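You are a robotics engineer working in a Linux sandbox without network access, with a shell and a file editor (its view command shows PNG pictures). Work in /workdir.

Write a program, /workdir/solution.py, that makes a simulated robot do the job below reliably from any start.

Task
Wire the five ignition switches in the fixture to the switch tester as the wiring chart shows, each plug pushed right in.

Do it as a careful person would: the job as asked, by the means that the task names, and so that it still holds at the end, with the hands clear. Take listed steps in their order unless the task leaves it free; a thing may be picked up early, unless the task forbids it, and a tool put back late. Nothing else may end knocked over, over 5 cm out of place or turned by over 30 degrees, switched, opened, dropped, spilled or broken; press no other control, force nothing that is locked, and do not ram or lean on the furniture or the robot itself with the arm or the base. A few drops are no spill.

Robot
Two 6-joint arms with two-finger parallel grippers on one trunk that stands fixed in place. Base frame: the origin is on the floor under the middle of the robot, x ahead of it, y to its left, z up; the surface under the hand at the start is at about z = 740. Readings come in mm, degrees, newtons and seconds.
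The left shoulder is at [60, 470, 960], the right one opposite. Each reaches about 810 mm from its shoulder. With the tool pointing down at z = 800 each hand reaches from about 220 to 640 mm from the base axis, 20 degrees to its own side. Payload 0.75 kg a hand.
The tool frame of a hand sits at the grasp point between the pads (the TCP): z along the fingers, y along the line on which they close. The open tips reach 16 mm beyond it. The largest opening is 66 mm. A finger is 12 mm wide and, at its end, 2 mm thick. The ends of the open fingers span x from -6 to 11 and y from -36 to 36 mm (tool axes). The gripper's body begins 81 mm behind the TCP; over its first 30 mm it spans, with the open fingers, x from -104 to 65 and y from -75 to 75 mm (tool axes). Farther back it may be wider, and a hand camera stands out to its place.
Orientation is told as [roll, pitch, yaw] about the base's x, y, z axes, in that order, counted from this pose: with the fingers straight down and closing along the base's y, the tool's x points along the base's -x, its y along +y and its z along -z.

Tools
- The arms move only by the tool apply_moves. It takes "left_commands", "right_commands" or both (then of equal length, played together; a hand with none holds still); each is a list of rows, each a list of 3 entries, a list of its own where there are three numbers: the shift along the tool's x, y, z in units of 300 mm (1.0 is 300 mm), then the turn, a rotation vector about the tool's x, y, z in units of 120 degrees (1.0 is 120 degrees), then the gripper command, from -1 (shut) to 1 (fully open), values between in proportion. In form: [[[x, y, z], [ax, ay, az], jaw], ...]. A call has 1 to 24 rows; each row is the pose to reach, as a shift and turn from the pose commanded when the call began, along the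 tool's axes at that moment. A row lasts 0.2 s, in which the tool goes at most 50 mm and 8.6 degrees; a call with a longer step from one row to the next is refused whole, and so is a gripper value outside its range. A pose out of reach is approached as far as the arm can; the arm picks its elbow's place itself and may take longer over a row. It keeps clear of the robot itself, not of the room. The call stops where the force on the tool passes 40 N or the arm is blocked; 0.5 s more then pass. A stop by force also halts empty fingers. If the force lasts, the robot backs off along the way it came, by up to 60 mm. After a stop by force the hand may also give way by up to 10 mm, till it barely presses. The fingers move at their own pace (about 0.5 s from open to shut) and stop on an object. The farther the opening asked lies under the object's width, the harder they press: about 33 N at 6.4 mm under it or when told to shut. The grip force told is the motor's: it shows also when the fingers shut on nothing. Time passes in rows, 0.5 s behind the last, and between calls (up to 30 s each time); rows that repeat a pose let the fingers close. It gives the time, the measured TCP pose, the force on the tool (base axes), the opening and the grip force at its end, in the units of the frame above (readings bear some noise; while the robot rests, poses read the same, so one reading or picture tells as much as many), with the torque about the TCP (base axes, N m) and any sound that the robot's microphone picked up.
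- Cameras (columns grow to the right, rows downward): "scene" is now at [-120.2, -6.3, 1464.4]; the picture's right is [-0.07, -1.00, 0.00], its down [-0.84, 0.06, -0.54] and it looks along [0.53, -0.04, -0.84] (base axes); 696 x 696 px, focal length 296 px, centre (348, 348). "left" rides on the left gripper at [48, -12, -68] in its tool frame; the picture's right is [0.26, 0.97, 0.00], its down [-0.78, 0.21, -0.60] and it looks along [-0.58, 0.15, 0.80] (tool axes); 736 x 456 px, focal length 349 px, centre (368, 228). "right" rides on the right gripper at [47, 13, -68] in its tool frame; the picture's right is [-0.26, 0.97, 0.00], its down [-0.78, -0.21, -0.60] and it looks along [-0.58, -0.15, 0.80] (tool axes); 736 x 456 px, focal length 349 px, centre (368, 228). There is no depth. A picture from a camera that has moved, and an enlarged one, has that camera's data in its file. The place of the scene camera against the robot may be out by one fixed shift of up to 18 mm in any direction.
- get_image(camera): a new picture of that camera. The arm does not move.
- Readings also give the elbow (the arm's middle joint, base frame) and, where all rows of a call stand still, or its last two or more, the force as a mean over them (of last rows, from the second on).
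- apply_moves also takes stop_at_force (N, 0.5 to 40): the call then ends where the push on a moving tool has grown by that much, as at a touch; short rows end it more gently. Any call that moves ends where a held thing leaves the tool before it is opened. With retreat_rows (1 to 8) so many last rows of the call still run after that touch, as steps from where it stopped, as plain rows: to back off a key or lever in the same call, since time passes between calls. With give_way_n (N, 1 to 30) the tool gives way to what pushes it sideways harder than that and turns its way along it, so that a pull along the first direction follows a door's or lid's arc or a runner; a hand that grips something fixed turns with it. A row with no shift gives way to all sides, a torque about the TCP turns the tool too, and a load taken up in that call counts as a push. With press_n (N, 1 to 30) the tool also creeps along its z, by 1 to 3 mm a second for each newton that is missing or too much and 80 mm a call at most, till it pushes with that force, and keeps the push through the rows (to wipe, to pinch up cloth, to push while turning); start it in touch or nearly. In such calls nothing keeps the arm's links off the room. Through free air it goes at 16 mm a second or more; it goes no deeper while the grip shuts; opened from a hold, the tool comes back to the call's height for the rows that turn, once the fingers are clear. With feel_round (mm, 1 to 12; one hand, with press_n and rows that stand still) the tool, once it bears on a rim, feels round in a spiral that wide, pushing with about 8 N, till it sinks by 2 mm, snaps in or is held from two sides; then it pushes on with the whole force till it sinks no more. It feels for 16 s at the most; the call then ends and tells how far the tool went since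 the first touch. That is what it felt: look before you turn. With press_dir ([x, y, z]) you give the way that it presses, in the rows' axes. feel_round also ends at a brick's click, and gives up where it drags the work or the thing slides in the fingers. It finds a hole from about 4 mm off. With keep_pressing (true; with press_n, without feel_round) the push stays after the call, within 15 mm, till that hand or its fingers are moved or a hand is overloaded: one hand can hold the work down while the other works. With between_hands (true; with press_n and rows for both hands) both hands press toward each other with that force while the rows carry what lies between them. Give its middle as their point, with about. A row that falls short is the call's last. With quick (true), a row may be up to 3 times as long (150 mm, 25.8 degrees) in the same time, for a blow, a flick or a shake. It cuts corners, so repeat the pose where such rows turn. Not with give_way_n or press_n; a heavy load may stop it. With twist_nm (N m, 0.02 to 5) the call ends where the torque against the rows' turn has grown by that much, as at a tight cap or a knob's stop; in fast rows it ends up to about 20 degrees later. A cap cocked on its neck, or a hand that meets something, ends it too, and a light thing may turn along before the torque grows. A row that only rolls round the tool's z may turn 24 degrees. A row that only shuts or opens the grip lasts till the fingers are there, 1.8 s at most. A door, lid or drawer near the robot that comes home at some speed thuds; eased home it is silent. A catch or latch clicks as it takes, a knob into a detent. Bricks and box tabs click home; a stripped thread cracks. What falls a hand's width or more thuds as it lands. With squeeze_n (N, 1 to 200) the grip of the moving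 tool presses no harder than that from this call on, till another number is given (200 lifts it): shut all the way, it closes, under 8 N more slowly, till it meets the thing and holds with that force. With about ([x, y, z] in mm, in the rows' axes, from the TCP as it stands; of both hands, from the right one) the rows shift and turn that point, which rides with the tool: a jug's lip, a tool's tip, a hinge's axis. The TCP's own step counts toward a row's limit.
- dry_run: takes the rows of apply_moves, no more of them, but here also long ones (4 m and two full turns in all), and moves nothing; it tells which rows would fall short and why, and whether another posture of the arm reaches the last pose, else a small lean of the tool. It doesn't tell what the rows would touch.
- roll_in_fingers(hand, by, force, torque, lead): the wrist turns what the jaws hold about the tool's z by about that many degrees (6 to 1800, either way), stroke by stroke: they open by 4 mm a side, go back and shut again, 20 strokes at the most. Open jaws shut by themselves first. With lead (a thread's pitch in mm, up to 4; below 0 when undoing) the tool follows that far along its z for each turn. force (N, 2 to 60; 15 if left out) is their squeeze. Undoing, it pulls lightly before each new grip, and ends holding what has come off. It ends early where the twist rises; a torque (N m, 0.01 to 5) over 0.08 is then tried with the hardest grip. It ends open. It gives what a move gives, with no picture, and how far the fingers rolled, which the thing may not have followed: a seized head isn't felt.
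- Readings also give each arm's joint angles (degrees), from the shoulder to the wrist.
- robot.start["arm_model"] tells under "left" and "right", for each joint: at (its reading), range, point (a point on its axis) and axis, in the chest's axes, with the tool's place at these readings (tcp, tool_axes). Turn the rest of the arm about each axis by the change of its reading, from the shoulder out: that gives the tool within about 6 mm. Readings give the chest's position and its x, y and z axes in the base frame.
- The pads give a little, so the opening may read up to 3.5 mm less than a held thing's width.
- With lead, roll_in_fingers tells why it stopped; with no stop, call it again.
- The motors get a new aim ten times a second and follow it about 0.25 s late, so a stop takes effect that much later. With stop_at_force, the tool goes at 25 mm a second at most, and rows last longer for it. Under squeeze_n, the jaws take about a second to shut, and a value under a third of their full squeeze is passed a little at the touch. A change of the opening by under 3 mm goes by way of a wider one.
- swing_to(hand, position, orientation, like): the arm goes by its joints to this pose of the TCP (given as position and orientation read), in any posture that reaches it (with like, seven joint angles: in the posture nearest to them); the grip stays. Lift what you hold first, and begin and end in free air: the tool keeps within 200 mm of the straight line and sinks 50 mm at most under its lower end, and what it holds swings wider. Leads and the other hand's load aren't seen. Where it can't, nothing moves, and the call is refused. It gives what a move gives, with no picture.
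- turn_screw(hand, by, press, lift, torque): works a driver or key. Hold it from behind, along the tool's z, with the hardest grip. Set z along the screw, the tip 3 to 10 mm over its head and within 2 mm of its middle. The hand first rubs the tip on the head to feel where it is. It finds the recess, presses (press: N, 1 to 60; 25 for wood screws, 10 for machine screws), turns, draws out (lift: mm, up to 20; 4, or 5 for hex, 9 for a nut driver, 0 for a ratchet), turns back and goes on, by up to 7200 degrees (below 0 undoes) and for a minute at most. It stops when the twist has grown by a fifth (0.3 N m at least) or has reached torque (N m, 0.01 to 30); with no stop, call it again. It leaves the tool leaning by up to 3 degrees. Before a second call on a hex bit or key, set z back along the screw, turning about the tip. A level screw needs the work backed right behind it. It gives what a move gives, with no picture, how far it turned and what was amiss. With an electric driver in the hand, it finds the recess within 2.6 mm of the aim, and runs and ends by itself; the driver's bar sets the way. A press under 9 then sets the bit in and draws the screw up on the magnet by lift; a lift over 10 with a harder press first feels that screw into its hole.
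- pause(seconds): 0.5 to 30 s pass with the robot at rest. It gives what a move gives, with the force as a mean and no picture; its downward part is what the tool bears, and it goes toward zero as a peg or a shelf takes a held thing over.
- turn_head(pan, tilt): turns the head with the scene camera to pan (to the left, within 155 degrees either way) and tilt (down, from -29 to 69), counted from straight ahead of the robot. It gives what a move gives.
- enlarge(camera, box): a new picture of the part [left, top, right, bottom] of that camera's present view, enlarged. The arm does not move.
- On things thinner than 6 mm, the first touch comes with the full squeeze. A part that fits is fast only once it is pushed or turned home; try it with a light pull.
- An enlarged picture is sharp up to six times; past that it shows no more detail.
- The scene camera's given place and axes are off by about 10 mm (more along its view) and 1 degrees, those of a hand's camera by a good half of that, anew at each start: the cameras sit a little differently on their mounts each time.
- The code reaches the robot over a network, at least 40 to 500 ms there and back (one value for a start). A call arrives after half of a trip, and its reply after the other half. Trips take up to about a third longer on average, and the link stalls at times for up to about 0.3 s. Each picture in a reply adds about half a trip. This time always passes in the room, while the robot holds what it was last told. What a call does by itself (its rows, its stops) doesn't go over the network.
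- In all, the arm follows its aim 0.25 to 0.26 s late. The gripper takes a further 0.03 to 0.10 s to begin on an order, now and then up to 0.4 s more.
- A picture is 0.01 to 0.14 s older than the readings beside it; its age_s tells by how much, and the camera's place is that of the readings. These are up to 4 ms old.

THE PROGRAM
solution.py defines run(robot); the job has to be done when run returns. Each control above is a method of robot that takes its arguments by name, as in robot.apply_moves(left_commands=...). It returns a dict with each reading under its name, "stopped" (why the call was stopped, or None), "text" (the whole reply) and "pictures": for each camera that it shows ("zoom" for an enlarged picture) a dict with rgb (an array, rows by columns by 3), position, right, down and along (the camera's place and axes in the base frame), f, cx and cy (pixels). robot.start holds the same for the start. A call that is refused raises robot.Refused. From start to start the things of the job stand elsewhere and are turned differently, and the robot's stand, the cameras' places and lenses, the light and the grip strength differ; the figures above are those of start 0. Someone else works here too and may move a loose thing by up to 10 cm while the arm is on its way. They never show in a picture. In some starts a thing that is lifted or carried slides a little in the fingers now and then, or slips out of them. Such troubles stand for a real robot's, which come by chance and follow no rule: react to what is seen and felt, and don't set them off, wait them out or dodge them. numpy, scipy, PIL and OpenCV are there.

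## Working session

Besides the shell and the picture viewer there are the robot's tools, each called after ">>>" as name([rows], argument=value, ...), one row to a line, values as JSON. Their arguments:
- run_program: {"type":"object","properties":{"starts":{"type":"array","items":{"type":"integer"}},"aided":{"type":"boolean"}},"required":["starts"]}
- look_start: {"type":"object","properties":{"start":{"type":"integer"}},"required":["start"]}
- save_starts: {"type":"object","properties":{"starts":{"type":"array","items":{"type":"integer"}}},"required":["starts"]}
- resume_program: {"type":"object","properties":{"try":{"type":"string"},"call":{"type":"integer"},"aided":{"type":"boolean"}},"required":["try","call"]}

Start 0 reads:
time: 0.0
left_position: [331.1, 123.4, 1006.9]
left_orientation: [1.0, 0.8, -0.2]
left_contact_force: [0.3, 0.1, 0.4]
left_moment: [0.0, -0.01, 0.01]
left_finger_gap: 65.6
left_grasp_force: 0.1
left_joint angles: [52.0, 17.1, 0.0, 77.1, 0.0, 87.0, 51.7]
left_elbow: [151.5, 354.7, 1230.3]
right_position: [370.3, -192.8, 1007.8]
right_orientation: [-0.8, 0.8, 0.2]
right_contact_force: [0.0, -0.4, -0.3]
right_moment: [0.0, -0.02, 0.03]
right_finger_gap: 66.4
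right_grasp_force: 0.2
right_joint angles: [41.8, 12.3, 0.0, 84.0, 0.0, 84.9, 41.5]
right_elbow: [151.4, -387.5, 1238.5]
chest position: [-0.1, -0.2, 960.1]
chest axes: [[1.0, -0.0002, 0.0], [0.0002, 1.0, 0.0], [0.0, 0.0, 1.0]]
head pan, tilt: [-4.2, 57.6]
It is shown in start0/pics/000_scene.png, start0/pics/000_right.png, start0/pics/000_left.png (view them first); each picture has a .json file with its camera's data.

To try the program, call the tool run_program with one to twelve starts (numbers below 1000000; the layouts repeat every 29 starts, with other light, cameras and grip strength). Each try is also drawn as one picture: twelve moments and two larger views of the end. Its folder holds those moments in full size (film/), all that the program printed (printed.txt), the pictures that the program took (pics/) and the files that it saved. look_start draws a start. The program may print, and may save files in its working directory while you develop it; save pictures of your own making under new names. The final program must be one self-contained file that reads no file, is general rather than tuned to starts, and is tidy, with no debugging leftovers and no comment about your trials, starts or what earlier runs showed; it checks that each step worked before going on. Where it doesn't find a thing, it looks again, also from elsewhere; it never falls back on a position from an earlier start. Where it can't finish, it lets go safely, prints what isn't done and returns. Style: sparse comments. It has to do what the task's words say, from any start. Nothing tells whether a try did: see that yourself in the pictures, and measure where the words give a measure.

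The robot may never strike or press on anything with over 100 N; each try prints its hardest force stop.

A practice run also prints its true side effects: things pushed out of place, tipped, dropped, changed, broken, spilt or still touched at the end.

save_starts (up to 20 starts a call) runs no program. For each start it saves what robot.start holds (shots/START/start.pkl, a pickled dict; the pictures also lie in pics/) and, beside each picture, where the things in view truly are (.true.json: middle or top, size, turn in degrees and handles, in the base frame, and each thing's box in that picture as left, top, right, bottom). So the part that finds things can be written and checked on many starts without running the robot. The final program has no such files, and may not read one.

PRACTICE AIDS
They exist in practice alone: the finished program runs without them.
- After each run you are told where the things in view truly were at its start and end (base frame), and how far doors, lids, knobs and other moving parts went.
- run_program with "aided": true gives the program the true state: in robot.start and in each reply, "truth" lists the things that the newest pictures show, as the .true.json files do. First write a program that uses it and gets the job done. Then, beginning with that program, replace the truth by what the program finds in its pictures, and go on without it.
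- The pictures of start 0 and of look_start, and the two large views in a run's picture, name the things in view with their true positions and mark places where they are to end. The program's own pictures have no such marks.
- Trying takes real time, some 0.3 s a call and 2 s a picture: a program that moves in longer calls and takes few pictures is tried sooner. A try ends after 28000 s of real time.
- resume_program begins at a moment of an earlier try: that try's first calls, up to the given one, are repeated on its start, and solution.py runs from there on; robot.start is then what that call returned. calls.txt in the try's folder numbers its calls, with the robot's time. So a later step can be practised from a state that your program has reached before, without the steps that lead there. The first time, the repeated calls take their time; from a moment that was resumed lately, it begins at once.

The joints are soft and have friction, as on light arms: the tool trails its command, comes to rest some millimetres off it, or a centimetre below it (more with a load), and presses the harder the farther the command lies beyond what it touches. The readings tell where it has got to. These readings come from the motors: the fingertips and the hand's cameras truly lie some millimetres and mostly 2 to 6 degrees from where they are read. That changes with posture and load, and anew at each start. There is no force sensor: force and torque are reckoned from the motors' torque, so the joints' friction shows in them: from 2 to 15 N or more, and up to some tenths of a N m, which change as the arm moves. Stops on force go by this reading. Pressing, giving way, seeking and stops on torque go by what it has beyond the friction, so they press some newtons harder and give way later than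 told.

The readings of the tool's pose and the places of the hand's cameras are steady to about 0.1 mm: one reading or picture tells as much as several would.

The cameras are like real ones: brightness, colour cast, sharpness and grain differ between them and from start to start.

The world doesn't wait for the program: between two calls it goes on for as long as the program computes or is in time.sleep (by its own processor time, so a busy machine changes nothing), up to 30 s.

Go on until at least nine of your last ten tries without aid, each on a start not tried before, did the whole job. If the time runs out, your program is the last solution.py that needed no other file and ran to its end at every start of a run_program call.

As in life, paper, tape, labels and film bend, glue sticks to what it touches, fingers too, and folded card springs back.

```bash
cd /workdir; ls -laR . | head -50; cat start0/pics/*.json; nproc; free -g; python3 -V
```

```text
.:
total 16
drwxr-xr-x  4 agent agent 4096 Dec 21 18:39 .
drwxr-xr-x 22 root  root  4096 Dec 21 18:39 ..
drwxr-xr-x  2 agent agent 4096 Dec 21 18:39 pics
drwxr-xr-x  3 agent agent 4096 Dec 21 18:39 start0

./pics:
total 8
drwxr-xr-x 2 agent agent 4096 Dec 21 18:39 .
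drwxr-xr-x 4 agent agent 4096 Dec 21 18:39 ..

./start0:
total 12
drwxr-xr-x 3 agent agent 4096 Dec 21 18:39 .
drwxr-xr-x 4 agent agent 4096 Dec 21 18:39 ..
drwxr-xr-x 2 agent agent 4096 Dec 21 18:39 pics

./start0/pics:
total 1432
drwxr-xr-x 2 agent agent   4096 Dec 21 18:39 .
drwxr-xr-x 3 agent agent   4096 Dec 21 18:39 ..
-rw-r--r-- 1 agent agent    194 Jan  1  1970 000_left.json
-rw-r--r-- 1 agent agent 422507 Jan  1  1970 000_left.png
-rw-r--r-- 1 agent agent    199 Jan  1  1970 000_right.json
-rw-r--r-- 1 agent agent 401192 Jan  1  1970 000_right.png
-rw-r--r-- 1 agent agent    197 Jan  1  1970 000_scene.json
-rw-r--r-- 1 agent agent 616240 Jan  1  1970 000_scene.png
{"position": [284.1, 109.4, 1074.7], "right": [-0.2517, 0.9676, 0.0194], "down": [0.7839, 0.192, 0.5903], "along": [0.5675, 0.1638, -0.8069], "f": 348.7, "cx": 368.0, "cy": 228.0, "age_s": 0.05}{"position": [323.9, -179.4, 1076.5], "right": [0.2528, 0.9674, -0.0172], "down": [0.7843, -0.1945, 0.5891], "along": [0.5665, -0.1624, -0.8079], "f": 348.7, "cx": 368.0, "cy": 228.0, "age_s": 0.043}{"position": [-120.2, -6.3, 1464.4], "right": [-0.0727, -0.9974, 0.0], "down": [-0.8422, 0.0614, -0.5356], "along": [0.5342, -0.0389, -0.8444], "f": 296.1, "cx": 348.0, "cy": 348.0, "age_s": 0.025}2
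               total        used        free      shared  buff/cache   available
Mem:               3           0           3           0           0           3
Swap:              0           0           0
Python 3.13.15
```

View /workdir/start0/pics/000_scene.png

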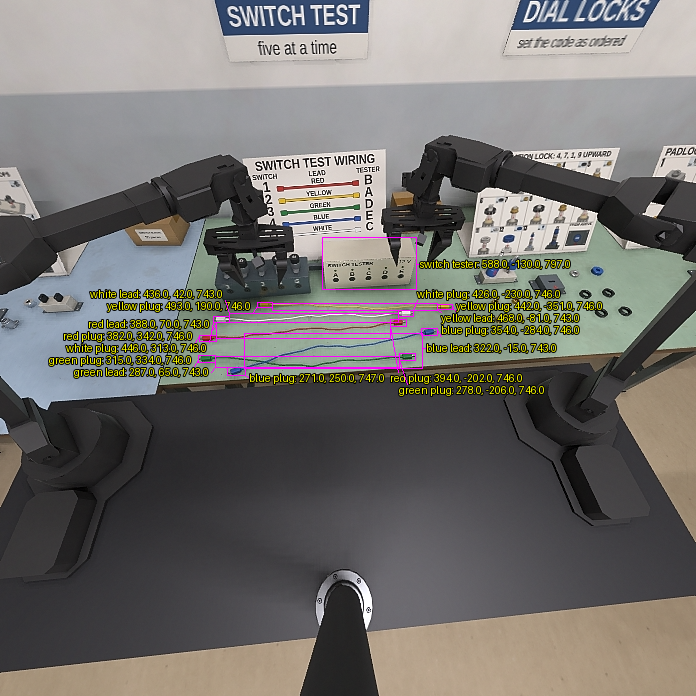

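View /workdir/start0/pics/000_right.png

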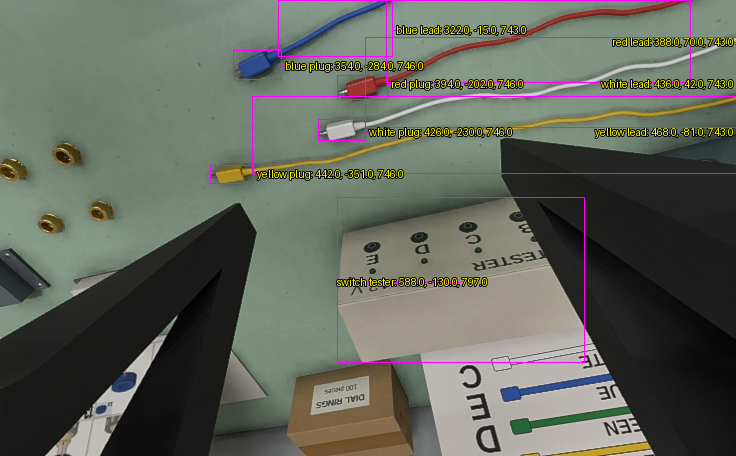

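View /workdir/start0/pics/000_left.png

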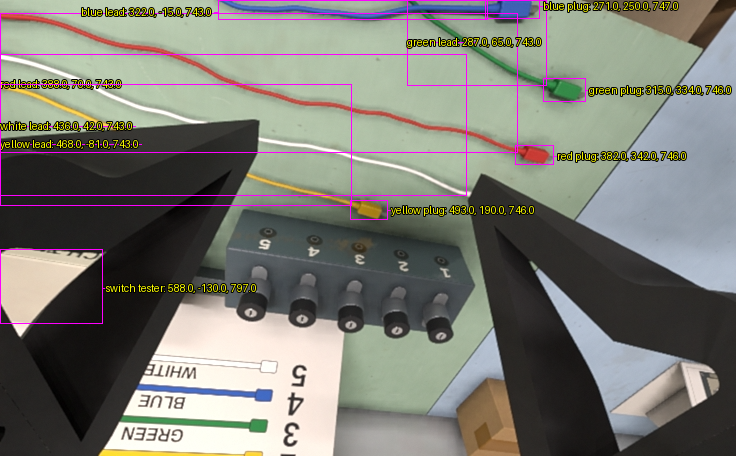

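>>> save_starts(starts=[0,1,2,3,4,5,6,7,8,9,10,11,12,13,14,15,16,17,18,19])

```text
shots/0: start.pkl, pics/000_scene.true.json, pics/000_right.true.json, pics/000_left.true.json
shots/1: start.pkl, pics/000_scene.true.json, pics/000_right.true.json, pics/000_left.true.json
shots/2: start.pkl, pics/000_scene.true.json, pics/000_right.true.json, pics/000_left.true.json
shots/3: start.pkl, pics/000_scene.true.json, pics/000_right.true.json, pics/000_left.true.json
shots/4: start.pkl, pics/000_scene.true.json, pics/000_right.true.json, pics/000_left.true.json
shots/5: start.pkl, pics/000_scene.true.json, pics/000_right.true.json, pics/000_left.true.json
shots/6: start.pkl, pics/000_scene.true.json, pics/000_right.true.json, pics/000_left.true.json
shots/7: start.pkl, pics/000_scene.true.json, pics/000_right.true.json, pics/000_left.true.json
shots/8: start.pkl, pics/000_scene.true.json, pics/000_right.true.json, pics/000_left.true.json
shots/9: start.pkl, pics/000_scene.true.json, pics/000_right.true.json, pics/000_left.true.json
shots/10: start.pkl, pics/000_scene.true.json, pics/000_right.true.json, pics/000_left.true.json
shots/11: start.pkl, pics/000_scene.true.json, pics/000_right.true.json, pics/000_left.true.json
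shots/12: start.pkl, pics/000_scene.true.json, pics/000_right.true.json, pics/000_left.true.json
shots/13: start.pkl, pics/000_scene.true.json, pics/000_right.true.json, pics/000_left.true.json
shots/14: start.pkl, pics/000_scene.true.json, pics/000_right.true.json, pics/000_left.true.json
shots/15: start.pkl, pics/000_scene.true.json, pics/000_right.true.json, pics/000_left.true.json
shots/16: start.pkl, pics/000_scene.true.json, pics/000_right.true.json, pics/000_left.true.json
shots/17: start.pkl, pics/000_scene.true.json, pics/000_right.true.json, pics/000_left.true.json
shots/18: start.pkl, pics/000_scene.true.json, pics/000_right.true.json, pics/000_left.true.json
shots/19: start.pkl, pics/000_scene.true.json, pics/000_right.true.json, pics/000_left.true.json
```

```bash
cd /workdir; ls -R shots | head -40; cat shots/0/pics/*scene*.true.json
```

```text
shots:
0
1
10
11
12
13
14
15
16
17
18
19
2
3
4
5
6
7
8
9

shots/0:
pics
start.pkl

shots/0/pics:
000_left.json
000_left.png
000_left.true.json
000_right.json
000_right.png
000_right.true.json
000_scene.json
000_scene.png
000_scene.true.json

shots/1:
pics
start.pkl
{"time_s": 0.0, "things": [{"name": "red lead", "centre": [388.0, 70.0, 743.0], "corners": [[393.0, -181.0, 746.0], [382.0, 321.0, 746.0], [382.0, 321.0, 746.0], [393.0, -181.0, 746.0]], "top_z": 747.0, "box": [216, 322, 390, 338]}, {"name": "red plug", "centre": [382.0, 342.0, 746.0], "size": [13.0, 13.0, 46.0], "yaw": -105.0, "tilt": 90, "foot_top_z": [740.0, 753.0], "box": [199, 335, 216, 341]}, {"name": "red plug", "centre": [394.0, -202.0, 746.0], "size": [13.0, 13.0, 46.0], "yaw": -41.0, "tilt": 90, "foot_top_z": [740.0, 753.0], "box": [390, 319, 406, 326]}, {"name": "yellow lead", "centre": [468.0, -81.0, 743.0], "corners": [[491.0, 169.0, 746.0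], [491.0, 169.0, 746.0], [444.0, -331.0, 746.0], [444.0, -331.0, 746.0]], "top_z": 747.0, "box": [272, 303, 437, 310]}, {"name": "yellow plug", "centre": [493.0, 190.0, 746.0], "size": [13.0, 13.0, 46.0], "yaw": -77.0, "tilt": 90, "foot_top_z": [740.0, 753.0], "box": [257, 302, 272, 307]}, {"name": "yellow plug", "centre": [442.0, -351.0, 746.0], "size": [13.0, 13.0, 46.0], "yaw": -170.0, "tilt": 90, "foot_top_z": [740.0, 753.0], "box": [437, 304, 452, 309]}, {"name": "green lead", "centre": [287.0, 65.0, 743.0], "corners": [[315.0, 313.0, 746.0], [315.0, 313.0, 746.0], [278.0, -185.0, 746.0], [278.0, -185.0, 746.0]], "top_z": 747.0, "box": [215, 356, 399, 367]}, {"name": "green plug", "centre": [315.0, 334.0, 746.0], "size": [13.0, 13.0, 46.0], "yaw": -153.0, "tilt": 90, "foot_top_z": [740.0, 753.0], "box": [198, 355, 215, 362]}, {"name": "green plug", "centre": [278.0, -206.0, 746.0], "size": [13.0, 13.0, 46.0], "yaw": -82.0, "tilt": 90, "foot_top_z": [740.0, 753.0], "box": [399, 353, 415, 360]}, {"name": "blue lead", "centre": [322.0, -15.0, 743.0], "corners": [[351.0, -263.0, 746.0], [276.0, 230.0, 748.0], [276.0, 230.0, 748.0], [351.0, -263.0, 746.0]], "top_z": 748.0, "box": [244, 333, 422, 368]}, {"name": "blue plug", "centre": [271.0, 250.0, 747.0], "size": [13.0, 13.0, 46.0], "yaw": -74.0, "tilt": 88, "foot_top_z": [740.0, 754.0], "box": [227, 367, 245, 375]}, {"name": "blue plug", "centre": [354.0, -284.0, 746.0], "size": [13.0, 13.0, 46.0], "yaw": -148.0, "tilt": 90, "foot_top_z": [740.0, 753.0], "box": [421, 328, 437, 335]}, {"name": "white lead", "centre": [436.0, 42.0, 743.0], "corners": [[445.0, 292.0, 746.0], [445.0, 292.0, 746.0], [427.0, -209.0, 746.0], [427.0, -209.0, 746.0]], "top_z": 747.0, "box": [229, 313, 398, 322]}, {"name": "white plug", "centre":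 [446.0, 313.0, 746.0], "size": [13.0, 13.0, 46.0], "yaw": -146.0, "tilt": 90, "foot_top_z": [740.0, 753.0], "box": [213, 316, 229, 322]}, {"name": "white plug", "centre": [426.0, -230.0, 746.0], "size": [13.0, 13.0, 46.0], "yaw": -51.0, "tilt": 90, "foot_top_z": [740.0, 753.0], "box": [398, 310, 413, 316]}, {"name": "switch tester", "centre": [588.0, -130.0, 797.0], "size": [270.0, 90.0, 115.0], "yaw": -90.0, "tilt": 0, "foot_top_z": [740.0, 855.0], "box": [322, 237, 416, 289]}]}
```

>>> save_starts(starts=[20,21,22,23,24,25,26,27,28,29,30,31,32,33,34,35,36,37,38,39])

```text
shots/20: start.pkl, pics/000_scene.true.json, pics/000_right.true.json, pics/000_left.true.json
shots/21: start.pkl, pics/000_scene.true.json, pics/000_right.true.json, pics/000_left.true.json
shots/22: start.pkl, pics/000_scene.true.json, pics/000_right.true.json, pics/000_left.true.json
shots/23: start.pkl, pics/000_scene.true.json, pics/000_right.true.json, pics/000_left.true.json
shots/24: start.pkl, pics/000_scene.true.json, pics/000_right.true.json, pics/000_left.true.json
shots/25: start.pkl, pics/000_scene.true.json, pics/000_right.true.json, pics/000_left.true.json
shots/26: start.pkl, pics/000_scene.true.json, pics/000_right.true.json, pics/000_left.true.json
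shots/27: start.pkl, pics/000_scene.true.json, pics/000_right.true.json, pics/000_left.true.json
shots/28: start.pkl, pics/000_scene.true.json, pics/000_right.true.json, pics/000_left.true.json
shots/29: start.pkl, pics/000_scene.true.json, pics/000_right.true.json, pics/000_left.true.json
shots/30: start.pkl, pics/000_scene.true.json, pics/000_right.true.json, pics/000_left.true.json
shots/31: start.pkl, pics/000_scene.true.json, pics/000_right.true.json, pics/000_left.true.json
shots/32: start.pkl, pics/000_scene.true.json, pics/000_right.true.json, pics/000_left.true.json
shots/33: start.pkl, pics/000_scene.true.json, pics/000_right.true.json, pics/000_left.true.json
shots/34: start.pkl, pics/000_scene.true.json, pics/000_right.true.json, pics/000_left.true.json
shots/35: start.pkl, pics/000_scene.true.json, pics/000_right.true.json, pics/000_left.true.json
shots/36: start.pkl, pics/000_scene.true.json, pics/000_right.true.json, pics/000_left.true.json
shots/37: start.pkl, pics/000_scene.true.json, pics/000_right.true.json, pics/000_left.true.json
shots/38: start.pkl, pics/000_scene.true.json, pics/000_right.true.json, pics/000_left.true.json
shots/39: start.pkl, pics/000_scene.true.json, pics/000_right.true.json, pics/000_left.true.json
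```

```bash
cd /workdir; python3 -c "
import pickle,pprint
s=pickle.load(open('shots/0/start.pkl','rb'))
for k,v in s.items():
    if k=='pictures':
        for c,p in v.items(): print(c,{a:(b if a!='rgb' else b.shape) for a,b in p.items()})
    else: print(repr(k), end=': '); pprint.pprint(v,width=200)
"; pip list 2>/dev/null; fc-list | head
```

```text
'stopped': None
'text': ('time: 0.0\n'
 'left_position: [331.1, 123.4, 1006.9]\n'
 'left_orientation: [1.0, 0.8, -0.2]\n'
 'left_contact_force: [0.3, 0.1, 0.4]\n'
 'left_moment: [0.0, -0.01, 0.01]\n'
 'left_finger_gap: 65.6\n'
 'left_grasp_force: 0.1\n'
 'left_joint angles: [52.0, 17.1, 0.0, 77.1, 0.0, 87.0, 51.7]\n'
 'left_elbow: [151.5, 354.7, 1230.3]\n'
 'right_position: [370.3, -192.8, 1007.8]\n'
 'right_orientation: [-0.8, 0.8, 0.2]\n'
 'right_contact_force: [0.0, -0.4, -0.3]\n'
 'right_moment: [0.0, -0.02, 0.03]\n'
 'right_finger_gap: 66.4\n'
 'right_grasp_force: 0.2\n'
 'right_joint angles: [41.8, 12.3, 0.0, 84.0, 0.0, 84.9, 41.5]\n'
 'right_elbow: [151.4, -387.5, 1238.5]\n'
 'chest position: [-0.1, -0.2, 960.1]\n'
 'chest axes: [[1.0, -0.0002, 0.0], [0.0002, 1.0, 0.0], [0.0, 0.0, 1.0]]\n'
 'head pan, tilt: [-4.2, 57.6]')
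'time': 0.0
'left_position': [331.1, 123.4, 1006.9]
'left_orientation': [1.0, 0.8, -0.2]
'left_contact_force': [0.3, 0.1, 0.4]
'left_moment': [0.0, -0.01, 0.01]
'left_finger_gap': 65.6
'left_grasp_force': 0.1
'left_joint angles': [52.0, 17.1, 0.0, 77.1, 0.0, 87.0, 51.7]
'left_elbow': [151.5, 354.7, 1230.3]
'right_position': [370.3, -192.8, 1007.8]
'right_orientation': [-0.8, 0.8, 0.2]
'right_contact_force': [0.0, -0.4, -0.3]
'right_moment': [0.0, -0.02, 0.03]
'right_finger_gap': 66.4
'right_grasp_force': 0.2
'right_joint angles': [41.8, 12.3, 0.0, 84.0, 0.0, 84.9, 41.5]
'right_elbow': [151.4, -387.5, 1238.5]
'chest position': [-0.1, -0.2, 960.1]
'chest axes': [[1.0, -0.0002, 0.0], [0.0002, 1.0, 0.0], [0.0, 0.0, 1.0]]
'head pan, tilt': [-4.2, 57.6]
scene {'position': array([-120.2,   -6.3, 1464.4]), 'right': array([-0.0727, -0.9974,  0.    ]), 'down': array([-0.8422,  0.0614, -0.5356]), 'along': array([ 0.5342, -0.0389, -0.8444]), 'f': 296.1, 'cx': 348.0, 'cy': 348.0, 'age_s': 0.025, 'rgb': (696, 696, 3)}
right {'position': array([ 323.9, -179.4, 1076.5]), 'right': array([ 0.2528,  0.9674, -0.0172]), 'down': array([ 0.7843, -0.1945,  0.5891]), 'along': array([ 0.5665, -0.1624, -0.8079]), 'f': 348.7, 'cx': 368.0, 'cy': 228.0, 'age_s': 0.043, 'rgb': (456, 736, 3)}
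left {'position': array([ 284.1,  109.4, 1074.7]), 'right': array([-0.2517,  0.9676,  0.0194]), 'down': array([0.7839, 0.192 , 0.5903]), 'along': array([ 0.5675,  0.1638, -0.8069]), 'f': 348.7, 'cx': 368.0, 'cy': 228.0, 'age_s': 0.05, 'rgb': (456, 736, 3)}
'arm_model': {'left': {'at': [51.95, 17.15, 0.0, 77.15, 0.03, 86.99, 51.69],
          'axis': [[0.0, 0.0, -1.0], [0.7875, 0.6163, 0.0], [0.0, 0.0, 0.0], [0.7875, 0.6163, 0.0], [-0.6146, 0.7853, 0.0749], [0.7875, 0.6163, -0.0005], [0.0143, -0.0174, 0.9997]],
          'point': [[60.0, 470.0, -48.0], [60.0, 470.0, 0.0], [60.0, 470.0, 0.0], [149.6, 355.5, 269.1], [272.5, 198.5, 254.1], [333.9, 119.9, 246.6], [332.5, 121.8, 141.9]],
          'range': [[-175.0, 175.0], [-104.0, 70.0], [0.0, 0.0], [2.0, 178.0], [-175.0, 175.0], [-105.0, 126.0], [-175.0, 175.0]],
          'slides': [False, False, False, False, False, False, False],
          'tcp': [331.2, 123.4, 46.9],
          'tool_axes': [[-0.9999, 0.0036, 0.0135], [0.0039, 0.9998, 0.0173], [-0.0135, 0.0174, -0.9998]]},
 'right': {'at': [41.79, 12.3, 0.0, 84.01, -0.01, 84.86, 41.51],
           'axis': [[0.0, 0.0, 1.0], [-0.6664, 0.7456, 0.0], [0.0, 0.0, 0.0], [-0.6664, 0.7456, 0.0], [0.741, 0.6624, -0.1099], [-0.6664, 0.7456, -0.0001], [-0.0152, -0.0137, -0.9998]],
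           'point': [[60.0, -470.0, -48.1], [60.0, -470.0, 0.0], [60.0, -470.0, 0.0], [151.0, -388.6, 280.4], [299.2, -256.2, 258.4], [373.3, -189.9, 247.4], [371.8, -191.3, 142.7]],
           'range': [[-175.0, 175.0], [-104.0, 70.0], [0.0, 0.0], [2.0, 178.0], [-175.0, 175.0], [-105.0, 126.0], [-175.0, 175.0]],
           'slides': [False, False, False, False, False, False, False],
           'tcp': [370.4, -192.6, 47.7],
           'tool_axes': [[-0.9999, -0.0041, 0.0145], [-0.0043, 0.9999, -0.0136], [-0.0144, -0.0137, -0.9998]]}}bash: fc-list: command not found
```

```bash
cd /workdir; python3 -c "
import cv2, numpy, scipy, PIL; print(cv2.__version__, numpy.__version__, scipy.__version__, PIL.__version__)
import importlib
for m in ['matplotlib','sklearn','torch','skimage','mujoco']:
    try: importlib.import_module(m); print(m,'ok')
    except Exception as e: print(m,'no')
"
mkdir -p view dev
python3 - <<'E'
import cv2, numpy as np
for k in range(0,3):
    ims=[]
    for s in range(k*12,k*12+12):
        im=cv2.imread(f'shots/{s}/pics/000_scene.png')[90:430,130:560]
        im=cv2.resize(im,None,fx=1.15,fy=1.15,interpolation=cv2.INTER_CUBIC)
        cv2.putText(im,str(s),(5,20),0,0.7,(0,0,255),2)
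        ims.append(im)
    cv2.imwrite(f'view/m{k}.png',np.vstack([np.hstack(ims[i:i+4]) for i in range(0,12,4)]))
E
```

```text
4.12.0 2.3.5 1.16.1 12.3.0
matplotlib no
sklearn no
torch no
skimage no
mujoco ok
```

View /workdir/view/m0.png

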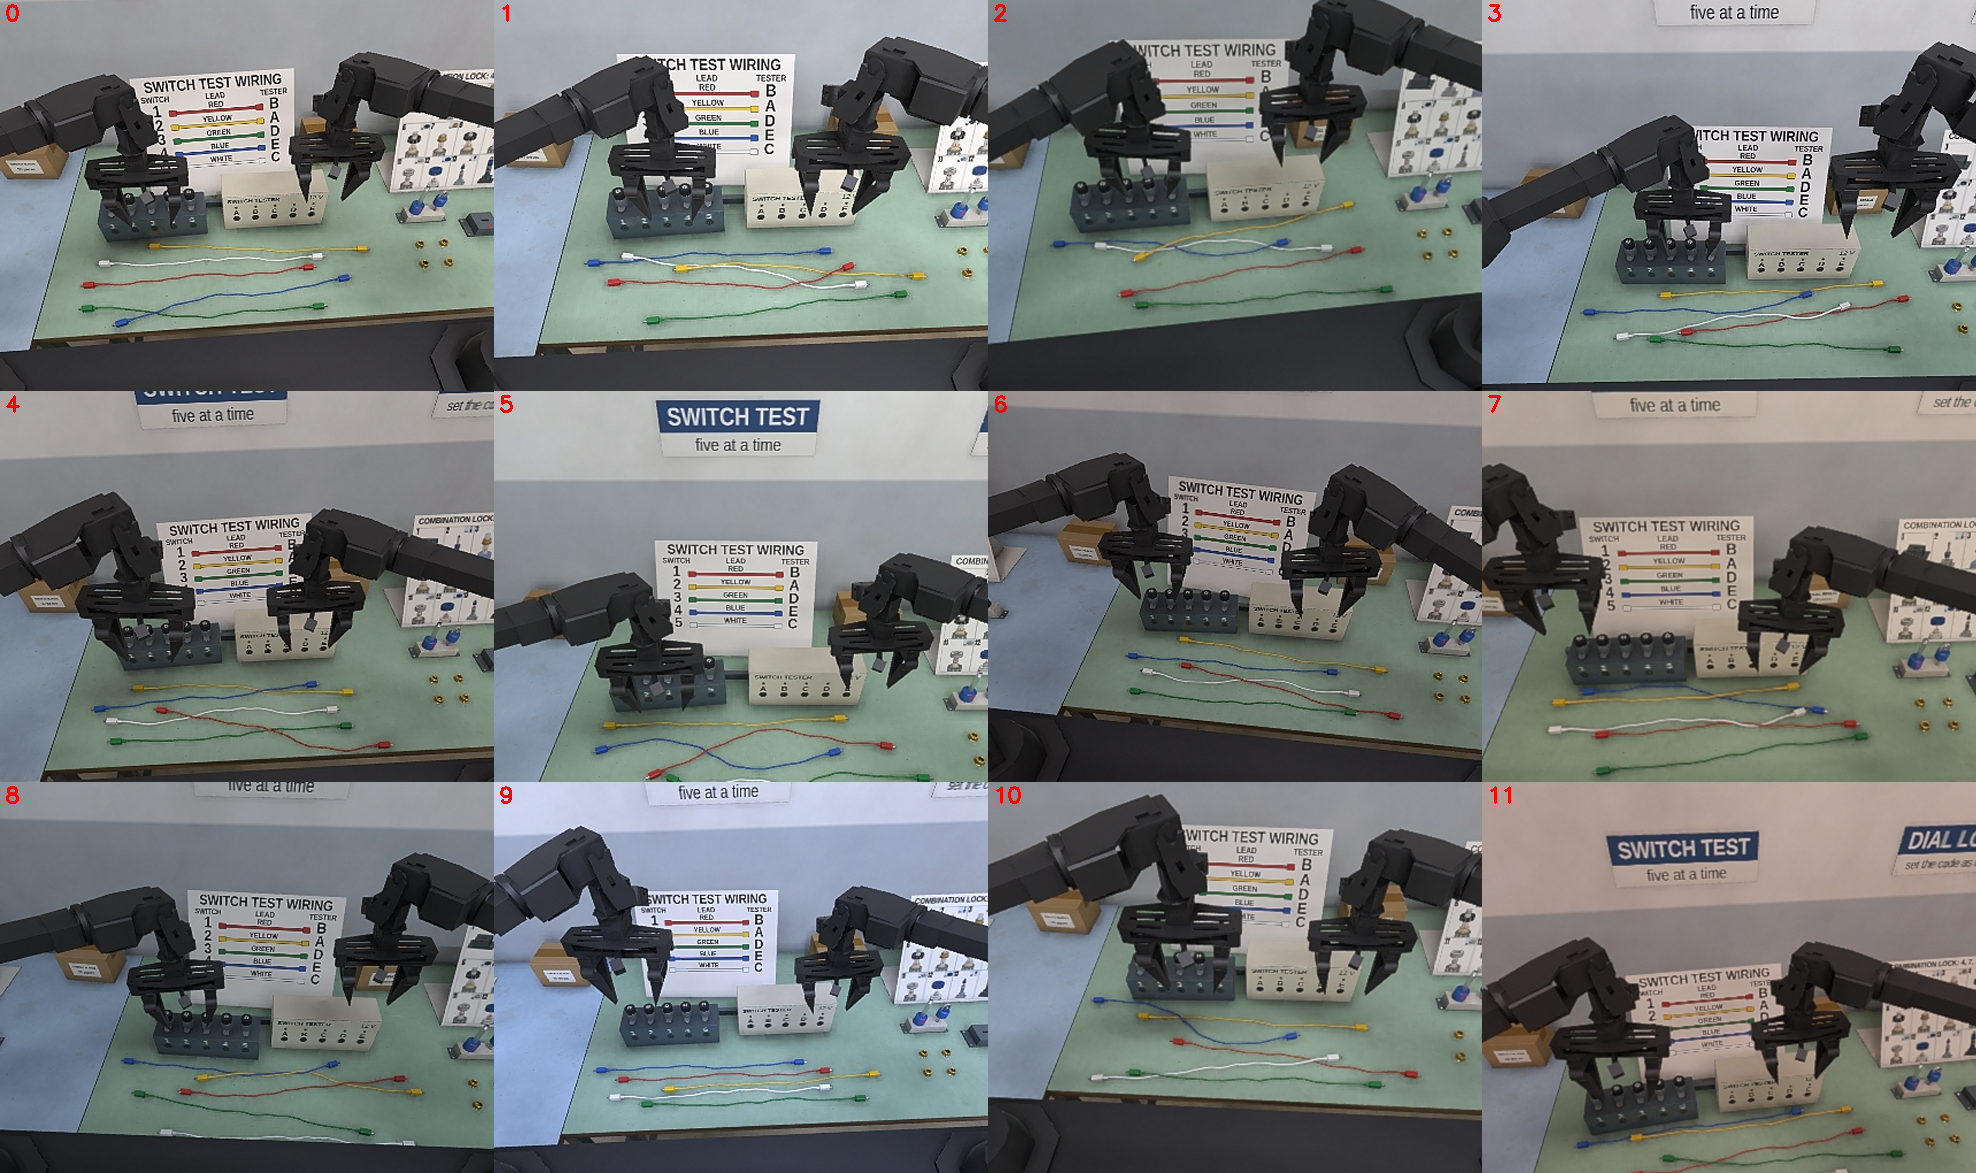

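View /workdir/view/m1.png

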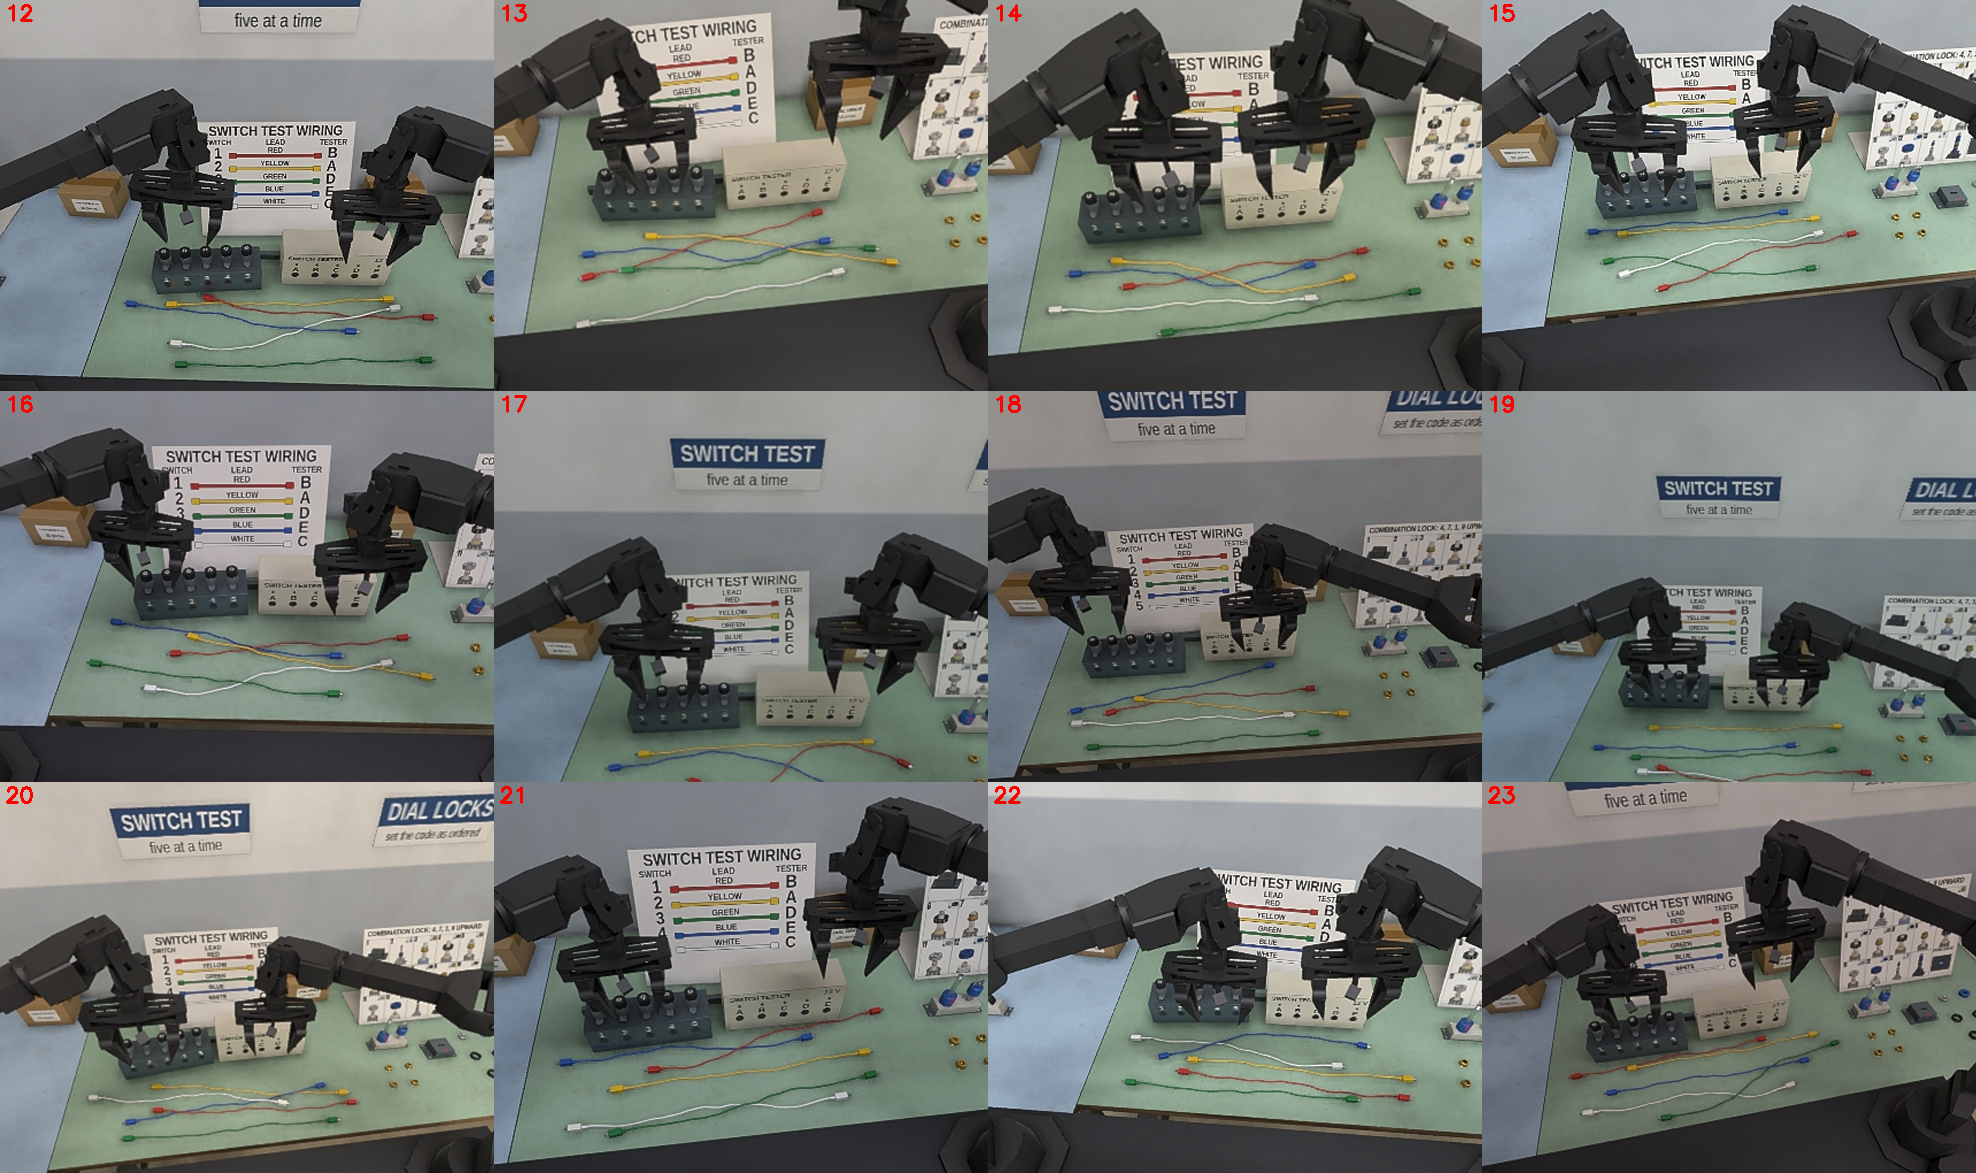

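```bash
cd /workdir; python3 - <<'E'
import json,pickle,numpy as np
for s in range(40):
    t=json.load(open(f'shots/{s}/pics/000_scene.true.json'))['things']
    st=pickle.load(open(f'shots/{s}/start.pkl','rb'))
    te=[x for x in t if x['name']=='switch tester']
    pl=np.array([x['centre'] for x in t if 'plug' in x['name']])
    print(s,[(x['centre'],x['yaw']) for x in te],len(pl),pl.min(0),pl.max(0),st['chest position'],[round(st['pictures'][c]['f']) for c in ('scene','left','right')], set(x['name'] for x in t if 'plug' not in x['name'] and 'lead' not in x['name'])-{'switch tester'})
E
```

```text
0 [([588.0, -130.0, 797.0], -90.0)] 10 [ 271. -351.  746.] [493. 342. 747.] [-0.1, -0.2, 960.1] [296, 349, 349] set()
1 [] 10 [ 288. -430.  746.] [463. 314. 747.] [0.1, -0.2, 960.0] [333, 349, 349] {'switch fixture'}
2 [] 10 [ 252. -419.  746.] [510. 320. 747.] [-0.2, 0.1, 960.0] [319, 349, 349] {'switch fixture'}
3 [] 10 [ 280. -434.  746.] [471. 343. 747.] [0.1, 0.1, 959.9] [302, 349, 349] {'switch fixture'}
4 [([588.0, -130.0, 797.0], -90.0)] 10 [ 262. -325.  746.] [466. 353. 747.] [-0.1, -0.0, 960.1] [304, 349, 349] set()
5 [([588.0, -130.0, 797.0], -90.0)] 10 [ 304. -363.  746.] [498. 336. 747.] [0.1, 0.1, 960.0] [342, 349, 349] set()
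6 [] 10 [ 307. -327.  746.] [493. 361. 746.] [0.1, 0.0, 959.8] [282, 349, 349] {'switch fixture'}
7 [([588.0, -80.0, 797.0], -90.0)] 10 [ 294. -303.  746.] [505. 368. 746.] [0.1, 0.1, 960.1] [352, 349, 349] set()
8 [] 10 [ 221. -406.  746.] [441. 327. 747.] [0.1, -0.0, 960.0] [288, 349, 349] {'switch fixture'}
9 [([588.0, -130.0, 797.0], -90.0)] 10 [ 309. -351.  746.] [434. 385. 746.] [-0.0, -0.1, 960.1] [282, 349, 349] set()
10 [([588.0, -80.0, 797.0], -90.0)] 10 [ 281. -328.  746.] [521. 446. 747.] [-0.1, 0.1, 959.9] [313, 349, 349] set()
11 [([538.0, -180.0, 797.0], -90.0)] 10 [ 278. -451.  746.] [468. 294. 747.] [0.2, 0.1, 960.1] [308, 349, 349] set()
12 [] 10 [ 252. -401.  746.] [448. 331. 748.] [0.0, -0.0, 959.9] [304, 349, 349] {'switch fixture'}
13 [] 10 [ 226. -388.  746.] [457. 277. 749.] [-0.1, 0.1, 959.9] [335, 349, 349] {'switch fixture'}
14 [] 10 [ 230. -443.  746.] [423. 332. 746.] [0.1, 0.0, 960.1] [325, 349, 349] {'switch fixture'}
15 [([588.0, -180.0, 797.0], -90.0)] 10 [ 292. -415.  746.] [505. 301. 746.] [0.0, -0.0, 959.9] [282, 349, 349] set()
16 [] 10 [ 311. -374.  746.] [507. 376. 746.] [-0.0, -0.1, 960.2] [323, 349, 349] {'switch fixture'}
17 [([538.0, -180.0, 797.0], -90.0)] 10 [ 227. -391.  746.] [443. 282. 746.] [0.0, -0.0, 960.0] [323, 349, 349] set()
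18 [([588.0, -80.0, 797.0], -90.0)] 10 [ 276. -305.  746.] [510. 393. 746.] [0.1, 0.1, 959.8] [274, 349, 349] set()
19 [([588.0, -80.0, 797.0], -90.0)] 10 [ 285. -331.  746.] [484. 399. 746.] [-0.1, 0.2, 960.0] [273, 349, 349] set()
20 [([588.0, -130.0, 797.0], -90.0)] 10 [ 289. -355.  746.] [468. 370. 747.] [-0.2, 0.1, 960.0] [266, 349, 349] set()
21 [] 10 [ 256. -408.  746.] [507. 312. 746.] [0.1, 0.1, 960.2] [348, 349, 349] {'switch fixture'}
22 [] 10 [ 313. -358.  746.] [483. 352. 746.] [0.1, -0.2, 960.0] [300, 349, 349] {'switch fixture'}
23 [] 10 [ 254. -437.  746.] [455. 315. 747.] [0.1, 0.1, 960.1] [264, 349, 349] {'switch fixture'}
24 [] 10 [ 230. -407.  746.] [455. 299. 746.] [0.1, -0.0, 960.1] [280, 349, 349] {'switch fixture'}
25 [] 10 [ 311. -471.  746.] [459. 280. 746.] [-0.1, -0.1, 959.9] [315, 349, 349] {'switch fixture'}
26 [([588.0, -80.0, 797.0], -90.0)] 10 [ 298. -304.  746.] [494. 374. 747.] [0.0, 0.0, 959.9] [322, 349, 349] set()
27 [] 10 [ 302. -382.  746.] [517. 317. 747.] [0.1, -0.2, 960.0] [302, 349, 349] {'switch fixture'}
28 [] 10 [ 223. -391.  746.] [442. 351. 750.] [0.1, 0.1, 960.0] [304, 349, 349] {'switch fixture'}
29 [([588.0, -130.0, 797.0], -90.0)] 10 [ 271. -351.  746.] [493. 342. 747.] [-0.1, 0.2, 960.1] [282, 349, 349] set()
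30 [([588.0, -180.0, 797.0], -90.0)] 10 [ 288. -430.  746.] [463. 314. 747.] [-0.0, -0.1, 960.1] [295, 349, 349] set()
31 [([538.0, -180.0, 798.0], -90.0)] 10 [ 252. -419.  746.] [510. 320. 747.] [0.1, 0.1, 960.1] [336, 349, 349] set()
32 [([538.0, -180.0, 797.0], -90.0)] 10 [ 280. -434.  746.] [471. 343. 747.] [0.1, -0.0, 960.1] [359, 349, 349] set()
33 [([588.0, -130.0, 797.0], -90.0)] 10 [ 263. -325.  746.] [466. 353. 747.] [-0.3, -0.0, 959.8] [269, 349, 349] set()
34 [([588.0, -130.0, 797.0], -90.0)] 10 [ 304. -363.  746.] [498. 336. 747.] [0.2, -0.1, 960.1] [316, 349, 349] set()
35 [] 10 [ 307. -327.  746.] [493. 361. 746.] [0.1, 0.0, 960.0] [260, 349, 349] {'switch fixture'}
36 [([588.0, -80.0, 797.0], -90.0)] 10 [ 294. -303.  746.] [505. 368. 746.] [0.2, -0.2, 960.1] [346, 349, 349] set()
37 [] 10 [ 221. -406.  746.] [441. 327. 747.] [-0.1, -0.1, 960.1] [298, 349, 349] {'switch fixture'}
38 [([588.0, -130.0, 797.0], -90.0)] 10 [ 309. -351.  746.] [434. 385. 746.] [-0.1, -0.1, 960.1] [333, 349, 349] set()
39 [([588.0, -80.0, 797.0], -90.0)] 10 [ 281. -328.  746.] [521. 446. 747.] [0.2, 0.1, 960.1] [274, 349, 349] set()
```

```bash
cd /workdir; python3 - <<'E'
import json,pickle,numpy as np,glob
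for s in range(40):
    d={}
    for f in glob.glob(f'shots/{s}/pics/*.true.json'):
        for x in json.load(open(f))['things']:
            if 'switch' in x['name']: d[x['name']]=(x['centre'],x['size'],x['yaw'],x['foot_top_z'])
    print(s,d)
E
python3 - <<'E'
import cv2, numpy as np
for k,ss in enumerate([(1,2,3),(5,7,9)]):
    ims=[]
    for s in ss:
        ims.append(np.hstack([cv2.imread(f'/workdir/shots/{s}/pics/000_{c}.png')[::-1,::-1] for c in ('left','right')]))
    cv2.imwrite(f'/workdir/view/h{k}.png',np.vstack(ims))
E
```

```text
0 {'switch tester': ([588.0, -130.0, 797.0], [270.0, 90.0, 115.0], -90.0, [740.0, 855.0])}
1 {'switch fixture': ([572.0, 145.0, 797.0], [270.0, 90.0, 113.0], -87.0, [740.0, 853.0])}
2 {'switch fixture': ([538.0, 140.0, 797.0], [270.0, 90.0, 113.0], -90.0, [740.0, 853.0])}
3 {'switch fixture': ([526.0, 145.0, 797.0], [270.0, 90.0, 113.0], -91.0, [740.0, 853.0])}
4 {'switch tester': ([588.0, -130.0, 797.0], [270.0, 90.0, 115.0], -90.0, [740.0, 855.0])}
5 {'switch tester': ([588.0, -130.0, 797.0], [270.0, 90.0, 115.0], -90.0, [740.0, 855.0])}
6 {'switch fixture': ([570.0, 224.0, 797.0], [270.0, 90.0, 113.0], -86.0, [740.0, 853.0])}
7 {'switch tester': ([588.0, -80.0, 797.0], [270.0, 90.0, 115.0], -90.0, [740.0, 855.0])}
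8 {'switch fixture': ([498.0, 120.0, 797.0], [270.0, 90.0, 113.0], -92.0, [740.0, 853.0])}
9 {'switch tester': ([588.0, -130.0, 797.0], [270.0, 90.0, 115.0], -90.0, [740.0, 855.0])}
10 {'switch tester': ([588.0, -80.0, 797.0], [270.0, 90.0, 115.0], -90.0, [740.0, 855.0])}
11 {'switch tester': ([538.0, -180.0, 797.0], [270.0, 90.0, 115.0], -90.0, [740.0, 855.0])}
12 {'switch fixture': ([505.0, 143.0, 797.0], [270.0, 90.0, 113.0], -85.0, [740.0, 853.0])}
13 {'switch fixture': ([527.0, 116.0, 797.0], [270.0, 90.0, 113.0], -95.0, [740.0, 853.0])}
14 {'switch fixture': ([527.0, 148.0, 797.0], [270.0, 90.0, 113.0], -90.0, [740.0, 853.0])}
15 {'switch tester': ([588.0, -180.0, 797.0], [270.0, 90.0, 115.0], -90.0, [740.0, 855.0])}
16 {'switch fixture': ([571.0, 167.0, 797.0], [270.0, 90.0, 113.0], -85.0, [740.0, 853.0])}
17 {'switch tester': ([538.0, -180.0, 797.0], [270.0, 90.0, 115.0], -90.0, [740.0, 855.0])}
18 {'switch tester': ([588.0, -80.0, 797.0], [270.0, 90.0, 115.0], -90.0, [740.0, 855.0])}
19 {'switch tester': ([588.0, -80.0, 797.0], [270.0, 90.0, 115.0], -90.0, [740.0, 855.0])}
20 {'switch tester': ([588.0, -130.0, 797.0], [270.0, 90.0, 115.0], -90.0, [740.0, 855.0])}
21 {'switch fixture': ([514.0, 122.0, 797.0], [270.0, 90.0, 113.0], -88.0, [740.0, 853.0])}
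22 {'switch fixture': ([576.0, 188.0, 797.0], [270.0, 90.0, 113.0], -85.0, [740.0, 853.0])}
23 {'switch fixture': ([512.0, 127.0, 797.0], [270.0, 90.0, 113.0], -92.0, [740.0, 853.0])}
24 {'switch fixture': ([518.0, 119.0, 797.0], [270.0, 90.0, 113.0], -91.0, [740.0, 853.0])}
25 {'switch fixture': ([561.0, 64.0, 797.0], [270.0, 90.0, 113.0], -89.0, [740.0, 853.0])}
26 {'switch tester': ([588.0, -80.0, 797.0], [270.0, 90.0, 115.0], -90.0, [740.0, 855.0])}
27 {'switch fixture': ([565.0, 177.0, 797.0], [270.0, 90.0, 113.0], -93.0, [740.0, 853.0])}
28 {'switch fixture': ([527.0, 131.0, 797.0], [270.0, 90.0, 113.0], -86.0, [740.0, 853.0])}
29 {'switch tester': ([588.0, -130.0, 797.0], [270.0, 90.0, 115.0], -90.0, [740.0, 855.0])}
30 {'switch tester': ([588.0, -180.0, 797.0], [270.0, 90.0, 115.0], -90.0, [740.0, 855.0])}
31 {'switch tester': ([538.0, -180.0, 798.0], [270.0, 90.0, 115.0], -90.0, [740.0, 855.0])}
32 {'switch tester': ([538.0, -180.0, 797.0], [270.0, 90.0, 115.0], -90.0, [740.0, 855.0])}
33 {'switch tester': ([588.0, -130.0, 797.0], [270.0, 90.0, 115.0], -90.0, [740.0, 855.0])}
34 {'switch tester': ([588.0, -130.0, 797.0], [270.0, 90.0, 115.0], -90.0, [740.0, 855.0])}
35 {'switch fixture': ([570.0, 224.0, 797.0], [270.0, 90.0, 113.0], -86.0, [740.0, 853.0])}
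36 {'switch tester': ([588.0, -80.0, 797.0], [270.0, 90.0, 115.0], -90.0, [740.0, 855.0])}
37 {'switch fixture': ([498.0, 120.0, 797.0], [270.0, 90.0, 113.0], -92.0, [740.0, 853.0])}
38 {'switch tester': ([588.0, -130.0, 797.0], [270.0, 90.0, 115.0], -90.0, [740.0, 855.0])}
39 {'switch tester': ([588.0, -80.0, 797.0], [270.0, 90.0, 115.0], -90.0, [740.0, 855.0])}
```

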